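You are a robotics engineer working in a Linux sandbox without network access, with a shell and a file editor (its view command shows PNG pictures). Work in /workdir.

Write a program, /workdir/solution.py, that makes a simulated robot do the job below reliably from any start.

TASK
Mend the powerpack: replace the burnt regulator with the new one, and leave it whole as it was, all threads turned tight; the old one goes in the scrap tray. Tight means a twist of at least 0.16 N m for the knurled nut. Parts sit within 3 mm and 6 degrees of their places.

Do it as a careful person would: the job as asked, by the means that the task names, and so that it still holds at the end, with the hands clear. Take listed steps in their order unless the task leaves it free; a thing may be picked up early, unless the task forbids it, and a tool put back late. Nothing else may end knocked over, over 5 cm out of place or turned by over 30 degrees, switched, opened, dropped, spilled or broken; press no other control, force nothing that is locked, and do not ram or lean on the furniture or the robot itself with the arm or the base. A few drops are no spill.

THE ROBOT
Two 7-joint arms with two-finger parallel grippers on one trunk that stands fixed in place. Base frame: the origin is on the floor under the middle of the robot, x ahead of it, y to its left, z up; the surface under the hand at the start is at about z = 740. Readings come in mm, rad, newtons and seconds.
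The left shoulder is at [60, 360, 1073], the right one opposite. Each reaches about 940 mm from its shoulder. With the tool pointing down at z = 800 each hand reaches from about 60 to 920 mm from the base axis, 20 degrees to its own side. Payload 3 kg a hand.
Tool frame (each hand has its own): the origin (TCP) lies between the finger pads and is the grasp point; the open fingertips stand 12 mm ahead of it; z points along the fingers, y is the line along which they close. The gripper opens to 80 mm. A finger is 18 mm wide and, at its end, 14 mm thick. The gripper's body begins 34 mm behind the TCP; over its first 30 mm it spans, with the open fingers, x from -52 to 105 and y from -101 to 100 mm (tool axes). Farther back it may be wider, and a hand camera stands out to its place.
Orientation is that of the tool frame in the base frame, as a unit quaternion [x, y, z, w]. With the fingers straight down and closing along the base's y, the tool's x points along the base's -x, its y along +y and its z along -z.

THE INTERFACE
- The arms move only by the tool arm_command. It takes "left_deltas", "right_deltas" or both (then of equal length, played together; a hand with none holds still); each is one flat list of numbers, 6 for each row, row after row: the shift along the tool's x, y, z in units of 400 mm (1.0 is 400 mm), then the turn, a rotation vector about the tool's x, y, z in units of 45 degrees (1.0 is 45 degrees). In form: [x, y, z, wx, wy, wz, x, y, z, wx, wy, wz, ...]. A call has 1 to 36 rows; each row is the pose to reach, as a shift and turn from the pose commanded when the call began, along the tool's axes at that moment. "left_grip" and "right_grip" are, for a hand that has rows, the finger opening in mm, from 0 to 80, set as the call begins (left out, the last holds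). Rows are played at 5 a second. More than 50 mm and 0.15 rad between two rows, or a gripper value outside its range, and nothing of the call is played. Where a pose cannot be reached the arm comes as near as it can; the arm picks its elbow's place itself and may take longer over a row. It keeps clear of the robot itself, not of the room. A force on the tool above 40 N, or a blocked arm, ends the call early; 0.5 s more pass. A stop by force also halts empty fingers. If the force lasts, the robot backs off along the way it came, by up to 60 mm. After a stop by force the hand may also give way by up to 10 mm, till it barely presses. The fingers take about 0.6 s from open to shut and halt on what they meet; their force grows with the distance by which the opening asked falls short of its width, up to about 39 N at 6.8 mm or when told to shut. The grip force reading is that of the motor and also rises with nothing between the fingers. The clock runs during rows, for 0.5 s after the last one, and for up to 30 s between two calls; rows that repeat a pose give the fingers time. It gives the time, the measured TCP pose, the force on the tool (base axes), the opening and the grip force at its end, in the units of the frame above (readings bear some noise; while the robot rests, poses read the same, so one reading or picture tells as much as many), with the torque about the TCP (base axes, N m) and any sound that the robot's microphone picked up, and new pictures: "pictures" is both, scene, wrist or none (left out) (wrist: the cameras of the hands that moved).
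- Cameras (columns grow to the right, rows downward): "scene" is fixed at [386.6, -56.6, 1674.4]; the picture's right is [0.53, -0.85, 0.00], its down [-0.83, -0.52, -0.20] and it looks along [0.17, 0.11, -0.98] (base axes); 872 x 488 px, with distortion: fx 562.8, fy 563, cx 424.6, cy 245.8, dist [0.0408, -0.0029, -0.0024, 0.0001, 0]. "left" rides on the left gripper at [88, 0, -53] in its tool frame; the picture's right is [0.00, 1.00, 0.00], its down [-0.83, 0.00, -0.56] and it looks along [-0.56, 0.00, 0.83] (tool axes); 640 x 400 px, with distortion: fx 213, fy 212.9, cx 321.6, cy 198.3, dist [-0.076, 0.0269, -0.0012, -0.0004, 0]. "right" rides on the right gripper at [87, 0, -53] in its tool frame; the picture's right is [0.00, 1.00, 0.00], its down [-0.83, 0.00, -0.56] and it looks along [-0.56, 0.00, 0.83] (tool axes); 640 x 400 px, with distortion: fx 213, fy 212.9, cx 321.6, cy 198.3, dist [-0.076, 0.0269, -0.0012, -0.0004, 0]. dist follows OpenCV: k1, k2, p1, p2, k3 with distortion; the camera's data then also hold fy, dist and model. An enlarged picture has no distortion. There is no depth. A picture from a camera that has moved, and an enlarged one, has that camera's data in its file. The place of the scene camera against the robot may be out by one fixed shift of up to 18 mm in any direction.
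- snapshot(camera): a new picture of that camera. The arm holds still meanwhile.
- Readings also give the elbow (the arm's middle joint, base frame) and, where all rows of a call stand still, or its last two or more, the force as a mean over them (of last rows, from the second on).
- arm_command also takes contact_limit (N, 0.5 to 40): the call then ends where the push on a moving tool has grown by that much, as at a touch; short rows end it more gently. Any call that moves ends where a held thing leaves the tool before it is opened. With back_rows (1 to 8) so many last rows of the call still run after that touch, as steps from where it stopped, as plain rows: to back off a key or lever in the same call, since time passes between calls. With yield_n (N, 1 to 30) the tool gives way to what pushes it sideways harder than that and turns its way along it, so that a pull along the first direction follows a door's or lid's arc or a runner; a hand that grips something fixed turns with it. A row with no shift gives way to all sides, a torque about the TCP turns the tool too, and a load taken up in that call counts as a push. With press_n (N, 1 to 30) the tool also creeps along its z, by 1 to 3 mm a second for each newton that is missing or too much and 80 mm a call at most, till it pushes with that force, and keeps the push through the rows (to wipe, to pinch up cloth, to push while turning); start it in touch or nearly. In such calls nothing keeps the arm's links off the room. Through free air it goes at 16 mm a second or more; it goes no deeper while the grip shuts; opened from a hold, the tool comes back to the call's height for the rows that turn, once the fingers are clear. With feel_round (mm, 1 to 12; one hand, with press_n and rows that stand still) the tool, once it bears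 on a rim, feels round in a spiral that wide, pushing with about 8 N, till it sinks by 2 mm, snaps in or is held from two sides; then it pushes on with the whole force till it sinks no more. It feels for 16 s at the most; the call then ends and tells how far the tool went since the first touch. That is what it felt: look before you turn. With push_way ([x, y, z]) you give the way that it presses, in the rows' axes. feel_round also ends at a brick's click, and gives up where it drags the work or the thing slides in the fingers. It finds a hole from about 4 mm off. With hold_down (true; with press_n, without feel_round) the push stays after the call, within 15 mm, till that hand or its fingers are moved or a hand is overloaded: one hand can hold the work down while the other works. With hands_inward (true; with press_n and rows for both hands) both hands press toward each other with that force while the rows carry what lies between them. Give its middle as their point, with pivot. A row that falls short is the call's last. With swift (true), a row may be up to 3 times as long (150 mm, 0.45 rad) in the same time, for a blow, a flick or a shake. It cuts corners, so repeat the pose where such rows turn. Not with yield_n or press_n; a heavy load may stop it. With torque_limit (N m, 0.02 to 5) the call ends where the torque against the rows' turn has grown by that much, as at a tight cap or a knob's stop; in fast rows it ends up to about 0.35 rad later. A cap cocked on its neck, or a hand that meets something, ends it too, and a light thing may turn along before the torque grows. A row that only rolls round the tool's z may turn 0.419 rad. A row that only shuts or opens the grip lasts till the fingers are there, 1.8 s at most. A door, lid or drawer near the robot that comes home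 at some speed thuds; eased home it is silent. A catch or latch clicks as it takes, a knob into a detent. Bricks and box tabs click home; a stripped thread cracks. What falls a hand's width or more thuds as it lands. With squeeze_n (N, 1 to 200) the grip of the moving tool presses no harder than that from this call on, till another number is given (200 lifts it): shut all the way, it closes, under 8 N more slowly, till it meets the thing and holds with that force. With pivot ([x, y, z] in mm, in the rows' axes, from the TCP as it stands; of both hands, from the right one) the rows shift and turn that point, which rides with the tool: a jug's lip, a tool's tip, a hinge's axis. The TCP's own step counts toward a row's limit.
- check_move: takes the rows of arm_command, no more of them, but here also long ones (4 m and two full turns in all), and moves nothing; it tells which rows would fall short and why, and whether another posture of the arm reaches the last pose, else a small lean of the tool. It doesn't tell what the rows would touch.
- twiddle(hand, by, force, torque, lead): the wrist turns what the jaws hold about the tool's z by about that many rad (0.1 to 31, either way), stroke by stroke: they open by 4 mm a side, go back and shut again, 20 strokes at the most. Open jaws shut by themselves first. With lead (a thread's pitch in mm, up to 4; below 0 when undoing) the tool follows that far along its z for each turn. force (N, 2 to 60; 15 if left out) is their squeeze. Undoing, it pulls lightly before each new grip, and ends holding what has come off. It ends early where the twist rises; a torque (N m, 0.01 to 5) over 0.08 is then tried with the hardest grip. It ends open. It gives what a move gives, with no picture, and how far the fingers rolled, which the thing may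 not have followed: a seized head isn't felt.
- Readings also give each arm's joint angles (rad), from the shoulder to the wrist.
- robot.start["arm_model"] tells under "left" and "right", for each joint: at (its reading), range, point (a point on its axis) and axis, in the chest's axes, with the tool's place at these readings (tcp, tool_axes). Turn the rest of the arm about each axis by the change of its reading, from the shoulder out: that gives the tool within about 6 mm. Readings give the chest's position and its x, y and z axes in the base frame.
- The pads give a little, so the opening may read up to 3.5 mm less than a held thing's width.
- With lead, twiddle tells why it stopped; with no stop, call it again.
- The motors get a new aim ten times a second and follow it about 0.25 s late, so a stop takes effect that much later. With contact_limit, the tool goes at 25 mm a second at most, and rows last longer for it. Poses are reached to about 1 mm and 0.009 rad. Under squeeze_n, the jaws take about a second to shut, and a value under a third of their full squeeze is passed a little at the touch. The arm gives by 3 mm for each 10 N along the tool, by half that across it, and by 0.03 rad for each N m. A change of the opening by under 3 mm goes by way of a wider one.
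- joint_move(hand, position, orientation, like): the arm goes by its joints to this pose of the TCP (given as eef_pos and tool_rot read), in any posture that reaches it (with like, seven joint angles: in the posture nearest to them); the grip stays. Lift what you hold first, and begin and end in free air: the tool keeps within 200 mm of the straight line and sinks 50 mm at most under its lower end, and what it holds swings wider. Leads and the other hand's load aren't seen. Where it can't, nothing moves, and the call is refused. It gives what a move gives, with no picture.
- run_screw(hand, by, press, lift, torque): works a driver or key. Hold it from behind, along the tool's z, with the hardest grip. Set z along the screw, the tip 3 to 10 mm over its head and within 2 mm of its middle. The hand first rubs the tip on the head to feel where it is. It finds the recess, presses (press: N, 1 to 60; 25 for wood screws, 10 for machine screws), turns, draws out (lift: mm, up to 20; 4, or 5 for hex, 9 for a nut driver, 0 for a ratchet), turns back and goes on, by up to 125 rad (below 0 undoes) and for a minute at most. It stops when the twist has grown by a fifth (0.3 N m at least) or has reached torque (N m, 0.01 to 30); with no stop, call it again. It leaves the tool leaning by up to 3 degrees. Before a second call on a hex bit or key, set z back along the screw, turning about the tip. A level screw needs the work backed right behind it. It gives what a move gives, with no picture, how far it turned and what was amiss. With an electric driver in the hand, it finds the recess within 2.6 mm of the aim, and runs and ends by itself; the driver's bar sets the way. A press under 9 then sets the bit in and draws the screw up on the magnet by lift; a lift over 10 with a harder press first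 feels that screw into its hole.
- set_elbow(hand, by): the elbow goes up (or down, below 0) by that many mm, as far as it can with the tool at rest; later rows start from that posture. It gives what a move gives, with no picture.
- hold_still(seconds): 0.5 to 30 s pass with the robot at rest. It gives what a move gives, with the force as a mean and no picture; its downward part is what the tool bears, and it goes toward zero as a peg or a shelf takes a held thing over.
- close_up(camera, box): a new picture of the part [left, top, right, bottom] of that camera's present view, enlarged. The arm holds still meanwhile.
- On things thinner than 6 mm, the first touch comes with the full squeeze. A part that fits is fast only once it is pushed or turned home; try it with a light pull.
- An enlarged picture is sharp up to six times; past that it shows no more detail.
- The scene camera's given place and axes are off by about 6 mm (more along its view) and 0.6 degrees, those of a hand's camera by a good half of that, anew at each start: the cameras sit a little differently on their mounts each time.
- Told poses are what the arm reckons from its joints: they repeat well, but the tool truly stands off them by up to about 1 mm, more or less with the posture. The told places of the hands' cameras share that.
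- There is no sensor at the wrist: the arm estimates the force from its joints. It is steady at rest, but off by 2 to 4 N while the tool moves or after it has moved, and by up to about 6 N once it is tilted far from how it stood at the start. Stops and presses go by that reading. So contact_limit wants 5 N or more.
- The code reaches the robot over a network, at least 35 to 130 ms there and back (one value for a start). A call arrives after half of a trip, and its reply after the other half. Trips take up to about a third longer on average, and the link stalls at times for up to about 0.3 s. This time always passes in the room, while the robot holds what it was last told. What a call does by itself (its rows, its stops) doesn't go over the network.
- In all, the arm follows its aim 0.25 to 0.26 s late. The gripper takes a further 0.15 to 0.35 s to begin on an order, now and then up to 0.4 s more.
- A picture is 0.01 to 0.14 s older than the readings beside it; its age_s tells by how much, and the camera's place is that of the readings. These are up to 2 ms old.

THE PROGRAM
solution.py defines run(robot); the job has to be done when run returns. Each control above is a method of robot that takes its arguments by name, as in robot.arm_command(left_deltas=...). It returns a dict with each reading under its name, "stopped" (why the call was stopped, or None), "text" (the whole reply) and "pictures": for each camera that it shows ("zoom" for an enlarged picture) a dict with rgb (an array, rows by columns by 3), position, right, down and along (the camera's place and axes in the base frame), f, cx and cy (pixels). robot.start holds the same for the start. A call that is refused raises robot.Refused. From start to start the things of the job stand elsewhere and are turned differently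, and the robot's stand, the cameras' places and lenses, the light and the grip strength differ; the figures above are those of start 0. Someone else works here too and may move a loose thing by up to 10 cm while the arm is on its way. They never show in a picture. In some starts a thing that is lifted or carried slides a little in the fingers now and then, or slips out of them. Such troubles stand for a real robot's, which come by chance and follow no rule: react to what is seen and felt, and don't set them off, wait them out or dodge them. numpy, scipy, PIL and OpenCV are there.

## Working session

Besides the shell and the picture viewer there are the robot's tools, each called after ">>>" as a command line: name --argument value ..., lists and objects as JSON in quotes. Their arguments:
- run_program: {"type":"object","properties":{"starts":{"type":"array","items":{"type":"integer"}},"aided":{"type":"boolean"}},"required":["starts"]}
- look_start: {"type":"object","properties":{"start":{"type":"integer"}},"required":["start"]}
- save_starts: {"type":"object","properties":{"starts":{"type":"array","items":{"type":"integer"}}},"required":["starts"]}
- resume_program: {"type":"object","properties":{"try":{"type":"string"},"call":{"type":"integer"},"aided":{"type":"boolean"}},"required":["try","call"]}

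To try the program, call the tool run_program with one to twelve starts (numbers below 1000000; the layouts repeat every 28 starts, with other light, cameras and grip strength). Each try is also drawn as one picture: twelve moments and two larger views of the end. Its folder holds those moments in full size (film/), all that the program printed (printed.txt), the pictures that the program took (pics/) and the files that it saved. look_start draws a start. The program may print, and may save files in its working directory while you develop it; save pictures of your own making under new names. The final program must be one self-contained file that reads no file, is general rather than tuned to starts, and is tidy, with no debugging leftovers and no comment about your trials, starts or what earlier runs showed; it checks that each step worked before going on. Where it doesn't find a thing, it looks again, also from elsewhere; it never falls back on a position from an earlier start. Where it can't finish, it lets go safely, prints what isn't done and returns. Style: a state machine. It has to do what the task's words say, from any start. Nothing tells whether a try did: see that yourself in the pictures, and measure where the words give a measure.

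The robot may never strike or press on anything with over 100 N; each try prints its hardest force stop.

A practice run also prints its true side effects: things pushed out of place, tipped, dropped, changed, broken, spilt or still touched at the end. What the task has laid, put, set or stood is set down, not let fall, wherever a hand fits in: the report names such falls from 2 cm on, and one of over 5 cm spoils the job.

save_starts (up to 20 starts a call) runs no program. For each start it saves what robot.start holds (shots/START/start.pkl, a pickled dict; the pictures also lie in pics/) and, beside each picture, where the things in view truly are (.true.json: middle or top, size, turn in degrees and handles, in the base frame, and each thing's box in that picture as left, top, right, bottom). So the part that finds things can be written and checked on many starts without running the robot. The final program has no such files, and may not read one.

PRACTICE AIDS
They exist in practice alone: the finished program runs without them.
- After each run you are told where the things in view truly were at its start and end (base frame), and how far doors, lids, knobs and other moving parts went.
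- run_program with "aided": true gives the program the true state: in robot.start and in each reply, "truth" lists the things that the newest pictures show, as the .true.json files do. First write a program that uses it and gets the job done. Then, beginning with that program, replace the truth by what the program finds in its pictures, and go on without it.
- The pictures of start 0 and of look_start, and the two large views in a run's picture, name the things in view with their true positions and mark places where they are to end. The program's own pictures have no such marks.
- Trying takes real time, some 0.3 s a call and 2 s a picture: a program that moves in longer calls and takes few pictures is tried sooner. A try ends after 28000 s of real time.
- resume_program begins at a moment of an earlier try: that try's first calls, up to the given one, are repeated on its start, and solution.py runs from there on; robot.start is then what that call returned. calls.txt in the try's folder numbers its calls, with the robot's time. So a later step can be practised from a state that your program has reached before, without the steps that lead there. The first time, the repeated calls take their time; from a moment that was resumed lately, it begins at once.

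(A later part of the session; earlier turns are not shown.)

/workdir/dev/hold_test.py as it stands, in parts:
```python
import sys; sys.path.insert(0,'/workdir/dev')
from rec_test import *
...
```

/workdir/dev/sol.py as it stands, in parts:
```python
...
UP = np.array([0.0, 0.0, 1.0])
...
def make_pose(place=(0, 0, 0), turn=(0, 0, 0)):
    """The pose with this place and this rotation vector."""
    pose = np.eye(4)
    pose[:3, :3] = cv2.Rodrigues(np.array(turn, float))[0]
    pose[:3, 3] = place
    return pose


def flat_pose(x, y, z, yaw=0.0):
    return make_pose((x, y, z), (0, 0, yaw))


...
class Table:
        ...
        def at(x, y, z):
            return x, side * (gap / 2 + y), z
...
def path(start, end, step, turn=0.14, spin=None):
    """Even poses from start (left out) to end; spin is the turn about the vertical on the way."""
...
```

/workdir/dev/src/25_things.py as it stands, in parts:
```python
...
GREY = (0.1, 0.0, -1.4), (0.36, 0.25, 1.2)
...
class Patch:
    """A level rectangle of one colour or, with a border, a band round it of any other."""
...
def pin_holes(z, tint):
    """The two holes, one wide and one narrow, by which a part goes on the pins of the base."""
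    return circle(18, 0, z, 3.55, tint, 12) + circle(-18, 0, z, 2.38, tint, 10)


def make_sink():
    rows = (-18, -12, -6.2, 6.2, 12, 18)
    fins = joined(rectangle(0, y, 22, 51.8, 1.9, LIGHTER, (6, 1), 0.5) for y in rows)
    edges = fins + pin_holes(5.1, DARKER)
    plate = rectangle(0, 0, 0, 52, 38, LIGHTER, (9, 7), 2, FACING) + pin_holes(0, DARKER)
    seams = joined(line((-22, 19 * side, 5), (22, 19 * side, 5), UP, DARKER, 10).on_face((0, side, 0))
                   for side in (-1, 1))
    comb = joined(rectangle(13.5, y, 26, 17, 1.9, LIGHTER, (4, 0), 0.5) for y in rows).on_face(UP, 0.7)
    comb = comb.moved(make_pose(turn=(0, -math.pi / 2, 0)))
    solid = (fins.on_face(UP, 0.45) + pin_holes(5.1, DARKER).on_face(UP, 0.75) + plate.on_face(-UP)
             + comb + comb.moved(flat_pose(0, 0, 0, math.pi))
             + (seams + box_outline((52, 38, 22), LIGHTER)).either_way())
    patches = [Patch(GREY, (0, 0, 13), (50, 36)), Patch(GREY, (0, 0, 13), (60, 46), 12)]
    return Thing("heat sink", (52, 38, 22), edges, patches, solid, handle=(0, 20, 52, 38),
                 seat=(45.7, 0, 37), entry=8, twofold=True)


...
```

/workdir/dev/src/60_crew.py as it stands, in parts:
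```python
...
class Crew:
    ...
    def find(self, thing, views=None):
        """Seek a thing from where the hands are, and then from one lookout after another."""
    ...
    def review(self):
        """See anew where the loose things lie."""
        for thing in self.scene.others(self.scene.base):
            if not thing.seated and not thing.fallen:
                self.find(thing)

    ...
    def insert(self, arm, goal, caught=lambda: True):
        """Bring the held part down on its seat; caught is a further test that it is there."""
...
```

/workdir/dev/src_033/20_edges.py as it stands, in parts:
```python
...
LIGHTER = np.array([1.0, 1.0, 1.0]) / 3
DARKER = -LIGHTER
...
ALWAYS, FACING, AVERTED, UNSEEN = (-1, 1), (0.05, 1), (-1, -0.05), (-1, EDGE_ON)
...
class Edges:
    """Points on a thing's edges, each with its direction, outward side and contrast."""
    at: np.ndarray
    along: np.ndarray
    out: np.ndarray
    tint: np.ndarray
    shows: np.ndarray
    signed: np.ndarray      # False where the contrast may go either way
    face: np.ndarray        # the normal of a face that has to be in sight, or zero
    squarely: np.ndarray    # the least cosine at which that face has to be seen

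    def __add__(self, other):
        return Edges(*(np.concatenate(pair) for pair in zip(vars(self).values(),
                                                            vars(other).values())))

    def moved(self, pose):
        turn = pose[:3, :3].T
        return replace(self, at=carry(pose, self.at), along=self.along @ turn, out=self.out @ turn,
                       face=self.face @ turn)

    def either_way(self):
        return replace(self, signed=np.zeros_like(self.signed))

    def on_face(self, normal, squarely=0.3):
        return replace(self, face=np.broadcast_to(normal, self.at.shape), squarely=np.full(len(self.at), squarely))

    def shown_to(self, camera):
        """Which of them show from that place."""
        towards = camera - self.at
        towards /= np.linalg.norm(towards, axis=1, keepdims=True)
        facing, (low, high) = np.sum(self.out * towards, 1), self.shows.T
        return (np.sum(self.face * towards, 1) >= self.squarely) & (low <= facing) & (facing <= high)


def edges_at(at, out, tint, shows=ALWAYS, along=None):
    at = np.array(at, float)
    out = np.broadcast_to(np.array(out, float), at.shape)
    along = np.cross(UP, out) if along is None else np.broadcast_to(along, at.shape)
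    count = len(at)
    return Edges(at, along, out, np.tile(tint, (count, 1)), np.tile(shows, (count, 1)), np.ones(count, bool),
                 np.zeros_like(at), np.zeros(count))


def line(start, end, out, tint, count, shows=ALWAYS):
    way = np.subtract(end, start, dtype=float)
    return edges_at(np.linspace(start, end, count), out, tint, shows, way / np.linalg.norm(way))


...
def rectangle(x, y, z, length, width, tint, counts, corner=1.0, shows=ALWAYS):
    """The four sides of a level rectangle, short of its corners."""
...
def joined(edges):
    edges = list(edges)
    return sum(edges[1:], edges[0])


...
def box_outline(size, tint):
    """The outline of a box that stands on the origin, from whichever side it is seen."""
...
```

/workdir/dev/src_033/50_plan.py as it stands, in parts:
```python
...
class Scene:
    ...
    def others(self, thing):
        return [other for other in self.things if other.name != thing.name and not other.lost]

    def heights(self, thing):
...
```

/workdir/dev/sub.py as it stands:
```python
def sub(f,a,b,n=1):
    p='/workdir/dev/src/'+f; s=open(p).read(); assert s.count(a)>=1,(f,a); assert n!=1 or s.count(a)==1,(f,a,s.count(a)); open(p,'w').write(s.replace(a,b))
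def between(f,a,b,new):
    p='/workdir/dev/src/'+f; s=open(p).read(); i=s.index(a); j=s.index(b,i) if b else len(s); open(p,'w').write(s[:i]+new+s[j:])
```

View /workdir/view/m.png

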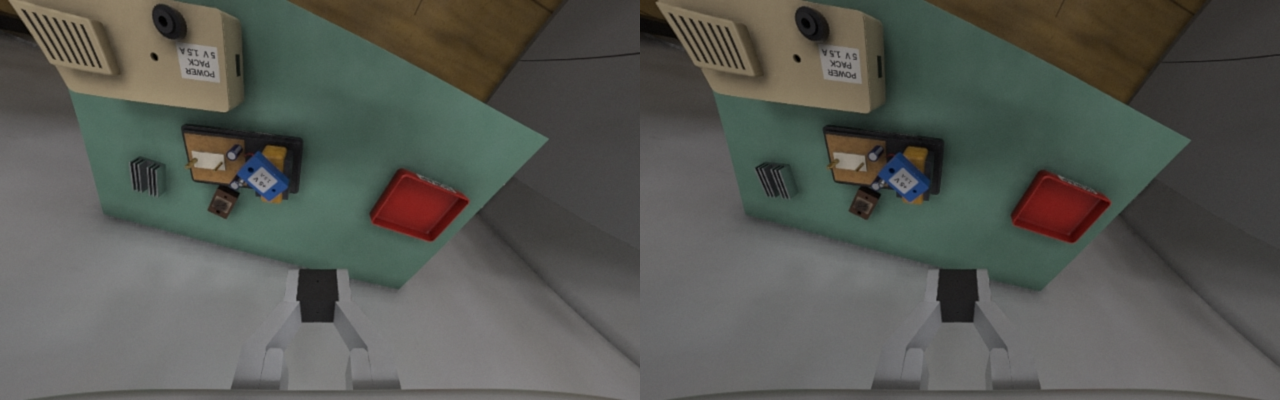

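```bash
cd /workdir; python3 - <<'E'
import sys; sys.path.insert(0,'/workdir/dev')
from sub import *
sub('50_plan.py','''        return [other for other in self.things if other.name != thing.name and not other.lost]
''','''        """The things to keep clear of, each where it was last seen, unless it has fallen since."""
        return [other for other in self.things
                if other.name != thing.name and other.pose is not None and not (other.lost and other.fallen)]
''')
sub('60_crew.py','            if not thing.seated and not thing.fallen:\n                self.find(thing)','            if not (thing.seated or thing.fallen or thing.lost):\n                self.find(thing)')
# slot visibility
sub('20_edges.py','''    squarely: np.ndarray    # the least cosine at which that face has to be seen
''','''    squarely: np.ndarray    # the least cosine at which that face has to be seen
    walls: np.ndarray       # the normal of walls that rise close by on both sides, or zero
''')
sub('20_edges.py','''                       face=self.face @ turn)''','''                       face=self.face @ turn, walls=self.walls @ turn)''')
sub('20_edges.py','''    def shown_to(self, camera):''','''    def between_walls(self, normal):
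        return replace(self, walls=np.broadcast_to(normal, self.at.shape))

    def shown_to(self, camera):''')
sub('20_edges.py','''        return (np.sum(self.face * towards, 1) >= self.squarely) & (low <= facing) & (facing <= high)
''','''        return ((np.sum(self.face * towards, 1) >= self.squarely) & (low <= facing) & (facing <= high)
                & (np.abs(np.sum(self.walls * towards, 1)) < 0.3))
''')
sub('20_edges.py','np.zeros_like(at), np.zeros(count))','np.zeros_like(at), np.zeros(count), np.zeros_like(at))')
between('25_things.py','def make_sink():','    patches = [Patch(GREY, (0, 0, 13), (50, 36))','''def make_sink():
    rows = (-18, -12, -6.2, 6.2, 12, 18)
    fins = joined(rectangle(0, y, 22, 51.8, 1.9, LIGHTER, (6, 1), 0.5) for y in rows)
    holes = pin_holes(5.1, DARKER).between_walls((0, 1, 0))
    seams = joined(line((-22, 19 * side, 5), (22, 19 * side, 5), UP, DARKER, 10).on_face((0, side, 0))
                   for side in (-1, 1)).either_way()
    edges = fins + holes + seams
    plate = rectangle(0, 0, 0, 52, 38, LIGHTER, (9, 7), 2, FACING) + pin_holes(0, DARKER)
    comb = joined(rectangle(13.5, y, 26, 17, 1.9, LIGHTER, (4, 0), 0.5) for y in rows).on_face(UP, 0.7)
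    comb = comb.moved(make_pose(turn=(0, -math.pi / 2, 0)))
    solid = (fins.on_face(UP, 0.45) + holes.on_face(UP, 0.75) + seams + plate.on_face(-UP)
             + comb + comb.moved(flat_pose(0, 0, 0, math.pi)) + box_outline((52, 38, 22), LIGHTER).either_way())
''')
E
python3 dev/build.py; python3 dev/hold_test.py heat
```

```text
225/hold_222 heat gap 37 56/92 0.61 off [-2. -4.  8.] err [7.5 0.1 0.5] [ 0.1 -0.  -0.1]  truth [-5.8 -3.7 -0.3] 0.1/0 0.1s
226/hold_314 heat gap 38 35/89 0.39 off [ 4. -2. -8.] err [ 1.3 -0.5  2. ] [-0.1  7.6 -0.1]  truth [-2.1 -2.7  2.1] 8.2/0 0.1s
226/hold_204 heat gap 38 43/89 0.48 off [ 3. -3. -4.] err [ 1.4 -0.3  3.1] [ 0.1  3.7 -0.1]  truth [-2.3 -2.2  3.3] 4.2/0 0.1s
225/hold_343 heat gap 52 48/86 0.56 off [ 2. -6. -6.] err [-0.1  2.2 -0.6] [ 0.7 -0.2 -0.1]  truth [-0.  -2.7 -2.5] 0.7/0 0.1s
226/hold_341 heat gap 52 84/87 0.97 off [ 3. -6.  9.] err [-0.   0.9 -1.5] [ 1.  -0.1  0.2]  truth [ 0.9 -1.5 -1.1] 1.2/0 0.1s
227/hold_173 heat gap 52 82/86 0.95 off [-3. -3.  5.] err [-0.4 -1.1 -1.2] [-0.4 -0.1 -0.1]  truth [-0.1  1.2 -0.4] 0.7/0 0.1s
226/hold_247 heat gap 52 67/85 0.79 off [-0.  1. -0.] err [ 0.2  1.1 -1. ] [ 0.9 -0.1  0.2]  truth [ 1.1 -2.  -0.2] 1.3/0 0.1s
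230/hold_309 heat gap 52 85/86 0.99 off [ 1. -4.  8.] err [ 0.2 -1.2 -0.8] [-0.4 -0.  -0.2]  truth [ 0.1  0.5 -0.5] 0.5/0 0.1s
227/hold_235 heat gap 52 76/84 0.90 off [-4. -3. -2.] err [-0.6 -0.9 -0.7] [-0.2  0.1 -0. ]  truth [ 0.9  0.8 -0.5] 0.6/0 0.1s
230/hold_223 heat gap 52 82/84 0.98 off [-2. -5. -8.] err [ 0.6 -1.  -0.3] [-0.1 -0.1  0.1]  truth [0.3 1.2 0.1] 0.3/0 0.1s
230/hold_253 heat gap 52 81/84 0.96 off [-0.  0. -0.] err [-0.8  0.3  0.3] [0.4 0.  0.1]  truth [ 0.8 -0.1  1. ] 0.2/0 0.1s
226/hold_232 heat gap 38 82/88 0.93 off [-3. -2. -1.] err [0.5 0.3 0.5] [-0.2 -0.8 -0.2]  truth [-1.4 -1.8 -3.8] 0.3/0 0.1s
230/hold_197 heat gap 52 83/86 0.97 off [ 3. -6. -0.] err [-0.3 -0.6 -0.4] [0.4 0.1 0.1]  truth [ 1.2 -0.6  0.4] 0.2/0 0.1s
227/hold_296 heat gap 52 77/84 0.92 off [-1. -3. -0.] err [ 0.4 -0.8 -0. ] [ 0.3 -0.2  0.1]  truth [ 0.8 -0.6  0.5] 0.3/0 0.1s
225/hold_235 heat gap 52 84/86 0.98 off [ 3. -6.  6.] err [0.7 0.1 0.3] [ 0.2 -0.1  0.2]  truth [ 0.3 -0.9 -0.3] 0.2/0 0.1s
225/hold_313 heat gap 52 84/86 0.98 off [-1. -8. -1.] err [ 0.4 -0.6 -0.1] [-0.4  0.   0.3]  truth [-0.5  1.4 -0. ] 0.9/0 0.1s
heat sink10 27 err [0.8 1.3 1.9 2.7] share [0.56 0.66 0.92]
heat sink7 12 err [0.8 0.9 1.  7.8] share [0.59 0.61 0.87]
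heat sink8 13 err [0.7 0.9 3.6 5. ] share [0.39 0.5  0.89]
```

View /workdir/view/m.png

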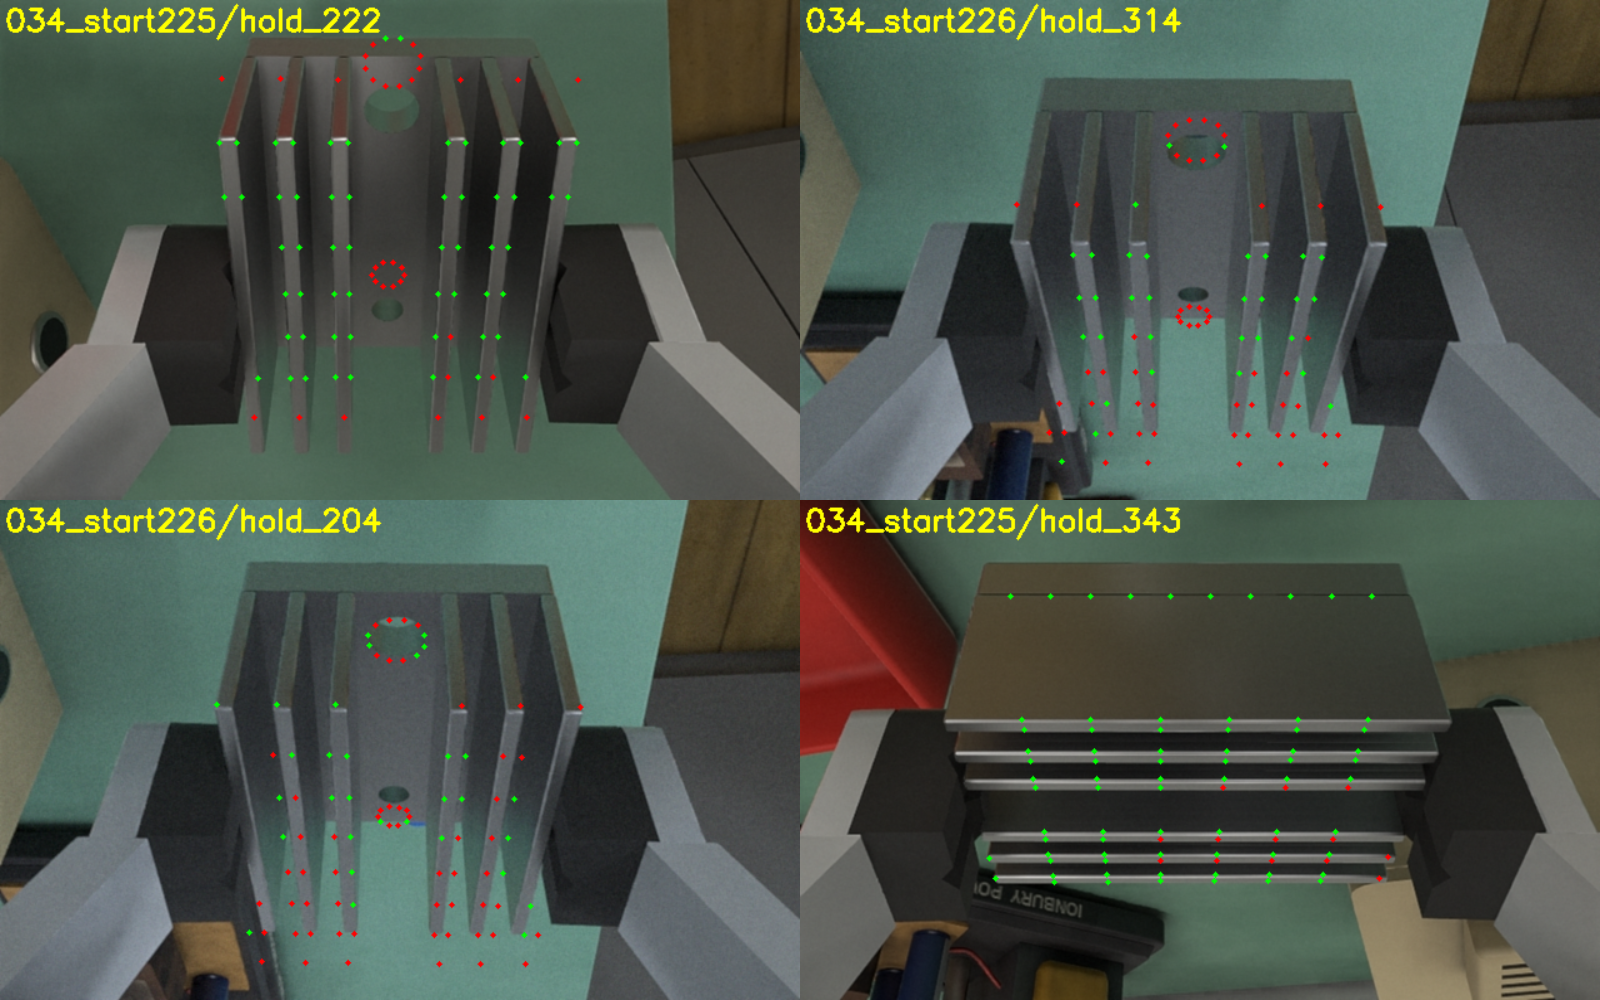

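```bash
cd /workdir; ls; ls dev dev/src; wc -l dev/src/*; ls runs | tail -20
```

```text
dev
pics
runs
shots
solution.py
start0
view
dev:
audit.py
ba.py
ba1.pkl
ba2.py
ba3.py
base.py
base_test.py
build.py
cal1.py
col.py
colstat.py
drops.py
ex_test.py
hold_test.py
holds.py
hook.py
joints.py
kin_test.py
ld_test.py
lean.py
m1.py
m2.py
mont.py
mounts.pkl
plan_all.py
plan_test.py
rec_test.py
rect.py
show.py
showhand.py
showld.py
sol.py
src
src_021
src_033
sub.py
sum.py
t.py
t2.py
tab.py
tight_stat.py
tips.py
torque.py

dev/src:
10_geometry.py
20_edges.py
25_things.py
30_view.py
35_find.py
40_arm.py
50_plan.py
60_crew.py
70_job.py
  135 dev/src/10_geometry.py
  120 dev/src/20_edges.py
  185 dev/src/25_things.py
  182 dev/src/30_view.py
  128 dev/src/35_find.py
  244 dev/src/40_arm.py
  352 dev/src/50_plan.py
  340 dev/src/60_crew.py
  274 dev/src/70_job.py
 1960 total
032_start162
032_start169
032_start170
032_start181
033_start197
033_start199
033_start200
033_start204
033_start205
033_start209
033_start212
033_start216
033_start218
033_start220
033_start223
033_start233
034_start225
034_start226
034_start227
034_start230
```

```bash
cd /workdir; cat dev/src/10_geometry* dev/src/20_edges* dev/src/25_things*
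```

```text
"""Mend the powerpack: swap its burnt regulator for the new one.

A state machine undoes the nut, lays cover and heat sink aside, moves the burnt
regulator to the scrap tray, seats the new one and builds the pack up again.
Every thing is found with the cameras right before it is handled, and every
step is checked before the next one begins.

Lengths are in mm, angles in rad, and a pose is a 4 x 4 matrix.
"""
import math
from contextlib import suppress
from dataclasses import dataclass, replace
from enum import Enum
from functools import cached_property, lru_cache
from itertools import combinations, product

import cv2
import numpy as np
from scipy.spatial.transform import Rotation

DEG = math.pi / 180
UP = np.array([0.0, 0.0, 1.0])
TABLE_Z = 740.0


class Setback(Exception):
    """A step did not work; its state is entered anew."""


# ---------------------------------------------------------------- geometry

def make_pose(place=(0, 0, 0), turn=(0, 0, 0)):
    """The pose with this place and this rotation vector."""
    pose = np.eye(4)
    pose[:3, :3] = cv2.Rodrigues(np.array(turn, float))[0]
    pose[:3, 3] = place
    return pose


def flat_pose(x, y, z, yaw=0.0):
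    return make_pose((x, y, z), (0, 0, yaw))


def tool_down(place, yaw):
    """A tool pose with the fingers straight down and its x along the heading yaw."""
    return flat_pose(*place, yaw) @ np.diag([1.0, -1.0, -1.0, 1.0])


def inverse(pose):
    back = np.eye(4)
    back[:3, :3] = pose[:3, :3].T
    back[:3, 3] = -pose[:3, :3].T @ pose[:3, 3]
    return back


def carry(pose, points):
    """Points given in the pose's frame, in the frame that the pose is given in."""
    return np.asarray(points, float) @ pose[:3, :3].T + pose[:3, 3]


def shifted(pose, by):
    moved = pose.copy()
    moved[:3, 3] += by
    return moved


def at_height(pose, z):
    return shifted(pose, UP * (z - pose[2, 3]))


def spun(pose, angle):
    """The pose turned about the vertical through its own origin."""
    turned = flat_pose(0, 0, 0, angle) @ pose
    turned[:3, 3] = pose[:3, 3]
    return turned


def turn_of(pose):
    return Rotation.from_matrix(pose[:3, :3]).as_rotvec()


def offset(start, end):
    """Shift and rotation vector from one pose to another, in the first one's axes."""
    step = inverse(start) @ end
    return np.r_[step[:3, 3], turn_of(step)]


def yaw_of(pose):
    return math.atan2(pose[1, 0], pose[0, 0])


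def tilt_of(pose):
    return math.acos(np.clip(pose[2, 2], -1, 1))


def levelled(pose, z):
    return flat_pose(pose[0, 3], pose[1, 3], z, yaw_of(pose))


def wrap(angle):
    return (angle + math.pi) % (2 * math.pi) - math.pi


def apart(one, other):
    """The level distance between two poses."""
    return float(np.linalg.norm(one[:2, 3] - other[:2, 3]))


def heading(angle):
    return np.array([math.cos(angle), math.sin(angle), 0.0])


def box_points(xs, ys, zs):
    return np.stack(np.meshgrid(xs, ys, zs, indexing="ij"), -1).reshape(-1, 3).astype(float)


def level_grid(xs, ys):
    """Points at height zero, in rows along x and columns along y."""
    return box_points(xs, ys, [0]).reshape(len(xs), len(ys), 3)


def spaced(half, step):
    """Even steps from -half to half, none longer than step."""
    return np.linspace(-half, half, math.ceil(2 * half / step) + 1)


def poses_at(places, turns):
    """Each of the turns at each of the places."""
    poses = np.tile(np.array(turns), (len(places), 1, 1, 1))
    poses[..., :3, 3] = places[:, None]
    return poses.reshape(-1, 4, 4)


def carry_all(poses, points):
    return points @ poses[:, :3, :3].transpose(0, 2, 1) + poses[:, None, :3, 3]


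# ---------------------------------------------------------------- edge models

# Weights on red, green and blue that tell the inside of an edge from its outside.
LIGHTER = np.array([1.0, 1.0, 1.0]) / 3
DARKER = -LIGHTER
REDDER = np.array([1.0, -1.0, 0.0])
GREENER = np.array([-0.5, 1.0, -0.5])
LESS_GREEN = np.array([0.5, -1.5, 0.3])
BLUER = np.array([-0.5, -0.5, 1.0])
MORE_RED = np.array([1.0, 0.0, 0.0])
MORE_BLUE = np.array([0.0, 0.0, 1.0])

# When an edge shows: the range of the cosine between its outward side and the way to the camera.
EDGE_ON = 0.06
ALWAYS, FACING, AVERTED, UNSEEN = (-1, 1), (0.05, 1), (-1, -0.05), (-1, EDGE_ON)


@dataclass
class Edges:
    """Points on a thing's edges, each with its direction, outward side and contrast."""
    at: np.ndarray
    along: np.ndarray
    out: np.ndarray
    tint: np.ndarray
    shows: np.ndarray
    signed: np.ndarray      # False where the contrast may go either way
    face: np.ndarray        # the normal of a face that has to be in sight, or zero
    squarely: np.ndarray    # the least cosine at which that face has to be seen
    walls: np.ndarray       # the normal of walls that rise close by on both sides, or zero

    def __add__(self, other):
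        return Edges(*(np.concatenate(pair) for pair in zip(vars(self).values(),
                                                            vars(other).values())))

    def moved(self, pose):
        turn = pose[:3, :3].T
        return replace(self, at=carry(pose, self.at), along=self.along @ turn, out=self.out @ turn,
                       face=self.face @ turn, walls=self.walls @ turn)

    def either_way(self):
        return replace(self, signed=np.zeros_like(self.signed))

    def on_face(self, normal, squarely=0.3):
        return replace(self, face=np.broadcast_to(normal, self.at.shape), squarely=np.full(len(self.at), squarely))

    def between_walls(self, normal):
        return replace(self, walls=np.broadcast_to(normal, self.at.shape))

    def shown_to(self, camera):
        """Which of them show from that place."""
        towards = camera - self.at
        towards /= np.linalg.norm(towards, axis=1, keepdims=True)
        facing, (low, high) = np.sum(self.out * towards, 1), self.shows.T
        return ((np.sum(self.face * towards, 1) >= self.squarely) & (low <= facing) & (facing <= high)
                & (np.abs(np.sum(self.walls * towards, 1)) < 0.3))


def edges_at(at, out, tint, shows=ALWAYS, along=None):
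    at = np.array(at, float)
    out = np.broadcast_to(np.array(out, float), at.shape)
    along = np.cross(UP, out) if along is None else np.broadcast_to(along, at.shape)
    count = len(at)
    return Edges(at, along, out, np.tile(tint, (count, 1)), np.tile(shows, (count, 1)), np.ones(count, bool),
                 np.zeros_like(at), np.zeros(count), np.zeros_like(at))


def line(start, end, out, tint, count, shows=ALWAYS):
    way = np.subtract(end, start, dtype=float)
    return edges_at(np.linspace(start, end, count), out, tint, shows, way / np.linalg.norm(way))


def circle(x, y, z, radius, tint, count, shows=ALWAYS):
    out = np.array([heading(2 * math.pi * (k + 0.5) / count) for k in range(count)])
    return edges_at(out * radius + (x, y, z), out, tint, shows)


def rectangle(x, y, z, length, width, tint, counts, corner=1.0, shows=ALWAYS):
    """The four sides of a level rectangle, short of its corners."""
    a, b = length / 2, width / 2
    sides = []
    for side in (-1, 1):
        for along in np.linspace(corner - a, a - corner, counts[0] + 2)[1:-1]:
            sides.append(((x + along, y + side * b, z), (0, side, 0)))
        for across in np.linspace(corner - b, b - corner, counts[1] + 2)[1:-1]:
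            sides.append(((x + side * a, y + across, z), (side, 0, 0)))
    return edges_at([at for at, _ in sides], [out for _, out in sides], tint, shows)


def joined(edges):
    edges = list(edges)
    return sum(edges[1:], edges[0])


def crease(at, one, other, tint):
    """Points where faces with these normals meet; they show where only one of them is in sight."""
    along = np.cross(one, other)
    along /= np.linalg.norm(along, axis=-1, keepdims=True)
    return joined(edges_at(at, out, tint, UNSEEN, along).on_face(face, EDGE_ON)
                  for face, out in ((one, other), (other, one)))


def box_outline(size, tint):
    """The outline of a box that stands on the origin, from whichever side it is seen."""
    half, edges = np.divide(size, 2), []
    for one, other in combinations(np.vstack([np.eye(3), -np.eye(3)]), 2):
        if one @ other == 0:
            along = np.abs(np.cross(one, other))
            at = (one + other + UP) * half + np.outer(spaced(along @ half - 4.5, 5), along)
            edges.append(crease(at, one, other, tint))
    return joined(edges)


def drum_outline(radius, low, high, tint):
    """The outline of an upright cylinder, from whichever side it is seen."""
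    out, before, after = (np.array([heading((turn + by) * DEG) for turn in range(0, 360, 15)])
                          for by in (0, -15, 15))
    return (crease(out * radius + UP * high, out, UP, tint) + crease(out * radius + UP * low, out, -UP, tint)
            + joined(crease(out * radius + UP * z, before, after, tint) for z in np.linspace(low, high, 5)[1:-1]))


# ---------------------------------------------------------------- the things

# Colours, as lowest and highest logs of red/green, blue/green and green, less the table's.
GREEN = (-0.12, -0.12, -1.2), (0.11, 0.12, 0.7)
BEIGE = (0.24, -0.25, -0.5), (0.46, 0.0, 0.7)
WHITE = (0.12, 0.0, -0.2), (0.42, 0.35, 0.9)
BLUE = (-0.7, 0.3, -1.2), (0.12, 1.0, 0.4)
RED = (0.8, -0.3, -2.0), (2.2, 0.4, 0.2)
BLACK = (0.12, -0.1, -2.5), (0.38, 0.3, -0.4)
GREY = (0.1, 0.0, -1.4), (0.36, 0.25, 1.2)
BROWN = (0.33, -0.15, -1.6), (0.7, 0.12, -0.2)
YELLOW = (0.35, -1.0, -0.9), (0.75, -0.4, 0.5)
ORANGE = (0.38, -0.45, -1.1), (0.7, -0.15, 0.2)

PITCH = 1.0         # of the nut's thread, in mm a turn
THREAD_TURNS = 6    # from where the nut takes the thread to where it bears on the cover
HEIGHT_WORTH = 2.5  # heights are known better than places, so a gap over a thing counts for more
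INSIDE = -7.0       # the room of a point that surely lies inside a thing


@dataclass
class Patch:
    """A level rectangle of one colour or, with a border, a band round it of any other."""
    colour: tuple
    centre: tuple
    size: tuple
    border: float = 0.0

    def kernel(self, yaw, cell):
        reach = int((math.hypot(*self.centre[:2]) + math.hypot(*self.size) / 2 + self.border) / cell) + 1
        steps = np.arange(-reach, reach + 1) * cell
        local = carry(flat_pose(0, 0, 0, -yaw), level_grid(steps, steps))[..., :2] - self.centre[:2]
        beyond = np.max(np.abs(local) - np.divide(self.size, 2), -1)
        cells = (beyond > 0) & (beyond <= self.border) if self.border else beyond <= 0
        return (cells / cells.sum()).astype(np.float32)


@dataclass(eq=False)
class Thing:
    """What a thing looks like, in a frame at the middle of its foot, and where it is."""
    name: str
    size: tuple
    edges: Edges
    patches: list
    solid: Edges = None        # its edges from all sides, for a part that may topple
    blocks: list = None        # (x, y, length, width, top) of the room that it takes up
    handle: tuple = None       # (x, z) of the grasp point, and length and width there
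    seat: tuple = None         # its place in the frame of the base
    entry: float = 0.0         # how far over its seat it meets what guides it
    twofold: bool = False      # its outline is the same after half a turn
    round: bool = False
    pose: np.ndarray = None
    seated: bool = False
    lost: bool = True          # it has to be sought
    fallen: bool = False       # it may lie askew, or on top of something

    def __post_init__(self):
        self.blocks = self.blocks or [(0, 0, *self.size)]

    @property
    def middle(self):
        return UP * self.size[2] / 2

    def corners(self, margin=0.0):
        length, width, height = self.size
        a, b = length / 2 + margin, width / 2 + margin
        return box_points((-a, a), (-b, b), (0, height))

    def underside(self):
        length, width, _ = self.size
        return box_points(spaced(length / 2, 12), spaced(width / 2, 12), [0])

    def core(self):
        """Points well inside the thing."""
        return box_points(*(spaced(extent / 2 - 5, 7) for extent in self.size)) + self.middle

    def as_it_lies(self):
        """A toppled part as a thing of its own that stands about level, and where its top points in that."""
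        quarter = math.pi / 2
        hinge = math.atan2(-self.pose[2, 0], self.pose[2, 1])
        hinge = hinge if self.round else round(hinge / quarter) * quarter
        tip = math.atan2(*(self.pose @ flat_pose(0, 0, 0, hinge))[2, 1:3])
        if abs(tip - round(tip / quarter) * quarter) < 12 * DEG:
            tip = round(tip / quarter) * quarter
        own = make_pose(turn=(tip, 0, 0)) @ flat_pose(0, 0, 0, -hinge)
        points = carry(own, self.solid.at)
        length, width, height = np.ptp(points, axis=0)
        own = shifted(own, -points.min(0) - (length / 2, width / 2, 0))
        handle = 0, self.handle[1] + (height - self.size[2]) / 2, length, width
        return Thing(self.name, (length, width, height), self.solid.moved(own), [], handle=handle,
                     entry=self.entry, round=self.round and abs(tip) == math.pi,
                     pose=self.pose @ inverse(own), fallen=True), own[:3, 2]


def room(points, things):
    """How far the nearest of the points keeps off these things; points lie along the last but one axis."""
    least = np.full(points.shape[:-2], np.inf)
    for thing in things:
        x, y, z = np.moveaxis(carry(inverse(thing.pose), points)[..., None], -2, 0)
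        at_x, at_y, length, width, top = np.transpose(thing.blocks)
        beside = np.maximum(np.abs(x - at_x) - length / 2, np.abs(y - at_y) - width / 2)
        gaps = np.maximum(beside, HEIGHT_WORTH * (z - top))
        least = np.minimum(least, gaps.min((-1, -2)))
    return least


def make_base():
    edges = (rectangle(35.5, 0, 17.7, 79, 70.1, MORE_RED, (12, 10))
             + rectangle(-47.9, 0, 56.3, 16.1, 40, MORE_BLUE, (4, 8))
             + circle(5, 22, 41.85, 4.8, LIGHTER, 12) + circle(5, -22, 41.85, 4.8, LIGHTER, 12)
             + rectangle(0, 0, 11.6, 163.6, 87.6, DARKER, (12, 6), 8, AVERTED))
    patches = [Patch(WHITE, (-48, 0, 56), (14, 36)),
               *(Patch(YELLOW, (-48, 27 * side, 55), (18, 10)) for side in (-1, 1)),
               *(Patch(GREEN, (68, 35 * side, 12), (0, 0), 9) for side in (-1, 1))]
    blocks = [(0, 0, 164, 88, 18), (-48, 0, 48, 72, 57), (5, 0, 13, 57, 42), (-14, 0, 10, 10, 72),
              (46, 0, 42, 6, 45)]
    return Thing("powerpack base", (164, 88, 72), edges, patches, blocks=blocks)


def make_cover():
    edges = (joined(rectangle(47.35 + 6 * k, 0, 65.7, 2.4, 29.8, DARKER, (1, 5), 0.4) for k in range(-3, 4))
             + rectangle(-56.05, 0, 52.7, 38.1, 30.1, MORE_BLUE, (8, 6))
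             + rectangle(0, 0, 52.6, 163.55, 87.55, MORE_RED, (12, 8), 8, AVERTED))
    patches = [Patch(BEIGE, (20, 0, 53), (116, 80)), Patch(WHITE, (-56, 0, 53), (34, 26)),
               Patch(BEIGE, (-56, 30, 53), (44, 22)), Patch(BEIGE, (-56, -30, 53), (44, 22)),
               Patch(BEIGE, (0, 0, 53), (168, 92), 12)]
    blocks = [(0, 0, 164, 88, 52.7), (47, 0, 50, 40, 66)]
    return Thing("cover", (164, 88, 66), edges, patches, blocks=blocks, handle=(47, 66.8, 50, 40),
                 seat=(0, 0, 12), entry=11)


def make_nut():
    edges = (circle(0, 0, 15, 11.17, DARKER, 36, AVERTED).either_way() + circle(0, 0, 15, 2.9, DARKER, 12)
             + circle(0, 0, 4.2, 11.3, DARKER, 36, FACING))
    collar = circle(0, 0, 0, 7.4, DARKER, 20, FACING)
    solid = (drum_outline(11.3, 4.1, 15, LESS_GREEN) + circle(0, 0, 15, 2.9, DARKER, 12).on_face(UP)
             + circle(0, 0, 0, 3.6, DARKER, 12).on_face(-UP) + collar.either_way().on_face(-UP)
             + crease(collar.at, (collar.out - UP) * 0.7, -UP, LESS_GREEN))
    patches = [Patch(BLACK, (0, 0, 10), (18, 18)), Patch(GREY, (0, 0, 10), (36, 36), 9)]
    return Thing("knurled nut", (23, 23, 15), edges, patches, solid, handle=(0, 14.4, 23, 23),
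                 seat=(-13.85, 0, 64.7), entry=7.3, round=True)


def pin_holes(z, tint):
    """The two holes, one wide and one narrow, by which a part goes on the pins of the base."""
    return circle(18, 0, z, 3.55, tint, 12) + circle(-18, 0, z, 2.38, tint, 10)


def make_sink():
    rows = (-18, -12, -6.2, 6.2, 12, 18)
    fins = joined(rectangle(0, y, 22, 51.8, 1.9, LIGHTER, (6, 1), 0.5) for y in rows)
    holes = pin_holes(5.1, DARKER).between_walls((0, 1, 0))
    seams = joined(line((-22, 19 * side, 5), (22, 19 * side, 5), UP, DARKER, 10).on_face((0, side, 0))
                   for side in (-1, 1)).either_way()
    edges = fins + holes + seams
    plate = rectangle(0, 0, 0, 52, 38, LIGHTER, (9, 7), 2, FACING) + pin_holes(0, DARKER)
    comb = joined(rectangle(13.5, y, 26, 17, 1.9, LIGHTER, (4, 0), 0.5) for y in rows).on_face(UP, 0.7)
    comb = comb.moved(make_pose(turn=(0, -math.pi / 2, 0)))
    solid = (fins.on_face(UP, 0.45) + holes.on_face(UP, 0.75) + seams + plate.on_face(-UP)
             + comb + comb.moved(flat_pose(0, 0, 0, math.pi)) + box_outline((52, 38, 22), LIGHTER).either_way())
    patches = [Patch(GREY, (0, 0, 13), (50, 36)), Patch(GREY, (0, 0, 13), (60, 46), 12)]
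    return Thing("heat sink", (52, 38, 22), edges, patches, solid, handle=(0, 20, 52, 38),
                 seat=(45.7, 0, 37), entry=8, twofold=True)


def make_regulator(name, colour, label_tint, hole_tint, outline_tint):
    top = rectangle(0, 0, 16, 25.1, 26.1, label_tint, (8, 8), 2) + pin_holes(16, hole_tint)
    edges = top + rectangle(0, 0, 16, 52, 34, outline_tint, (8, 5), 3, AVERTED)
    solid = top.on_face(UP) + pin_holes(0, hole_tint).on_face(-UP) + box_outline((52, 34, 16), outline_tint)
    patches = [Patch(colour, (-19, 0, 16), (12, 30)), Patch(colour, (19, 0, 16), (12, 30)),
               Patch(colour, (0, 0, 12), (58, 40), 12)]
    return Thing(name, (52, 34, 16), edges, patches, solid, handle=(0, 18, 52, 34),
                 seat=(45.7, 0, 21), entry=24, twofold=True)


def make_tray():
    edges = (rectangle(0, 0, 24, 130, 100, REDDER, (12, 10), 10, AVERTED)
             + rectangle(0, 0, 1, 126, 97, REDDER, (12, 10), 10, FACING))
    patches = [Patch(RED, (0, 0, 24), (128, 98)), Patch(RED, (0, 0, 1), (124, 94)),
               Patch(RED, (0, 0, 13), (134, 104), 15)]
    blocks = [(x, 0, 4, 100, 25) for x in (-63, 63)] + [(0, y, 130, 4, 25) for y in (-48, 48)]
    blocks.append((0, 0, 130, 100, 4))
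    return Thing("scrap tray", (130, 100, 25), edges, patches, blocks=blocks, twofold=True)
```

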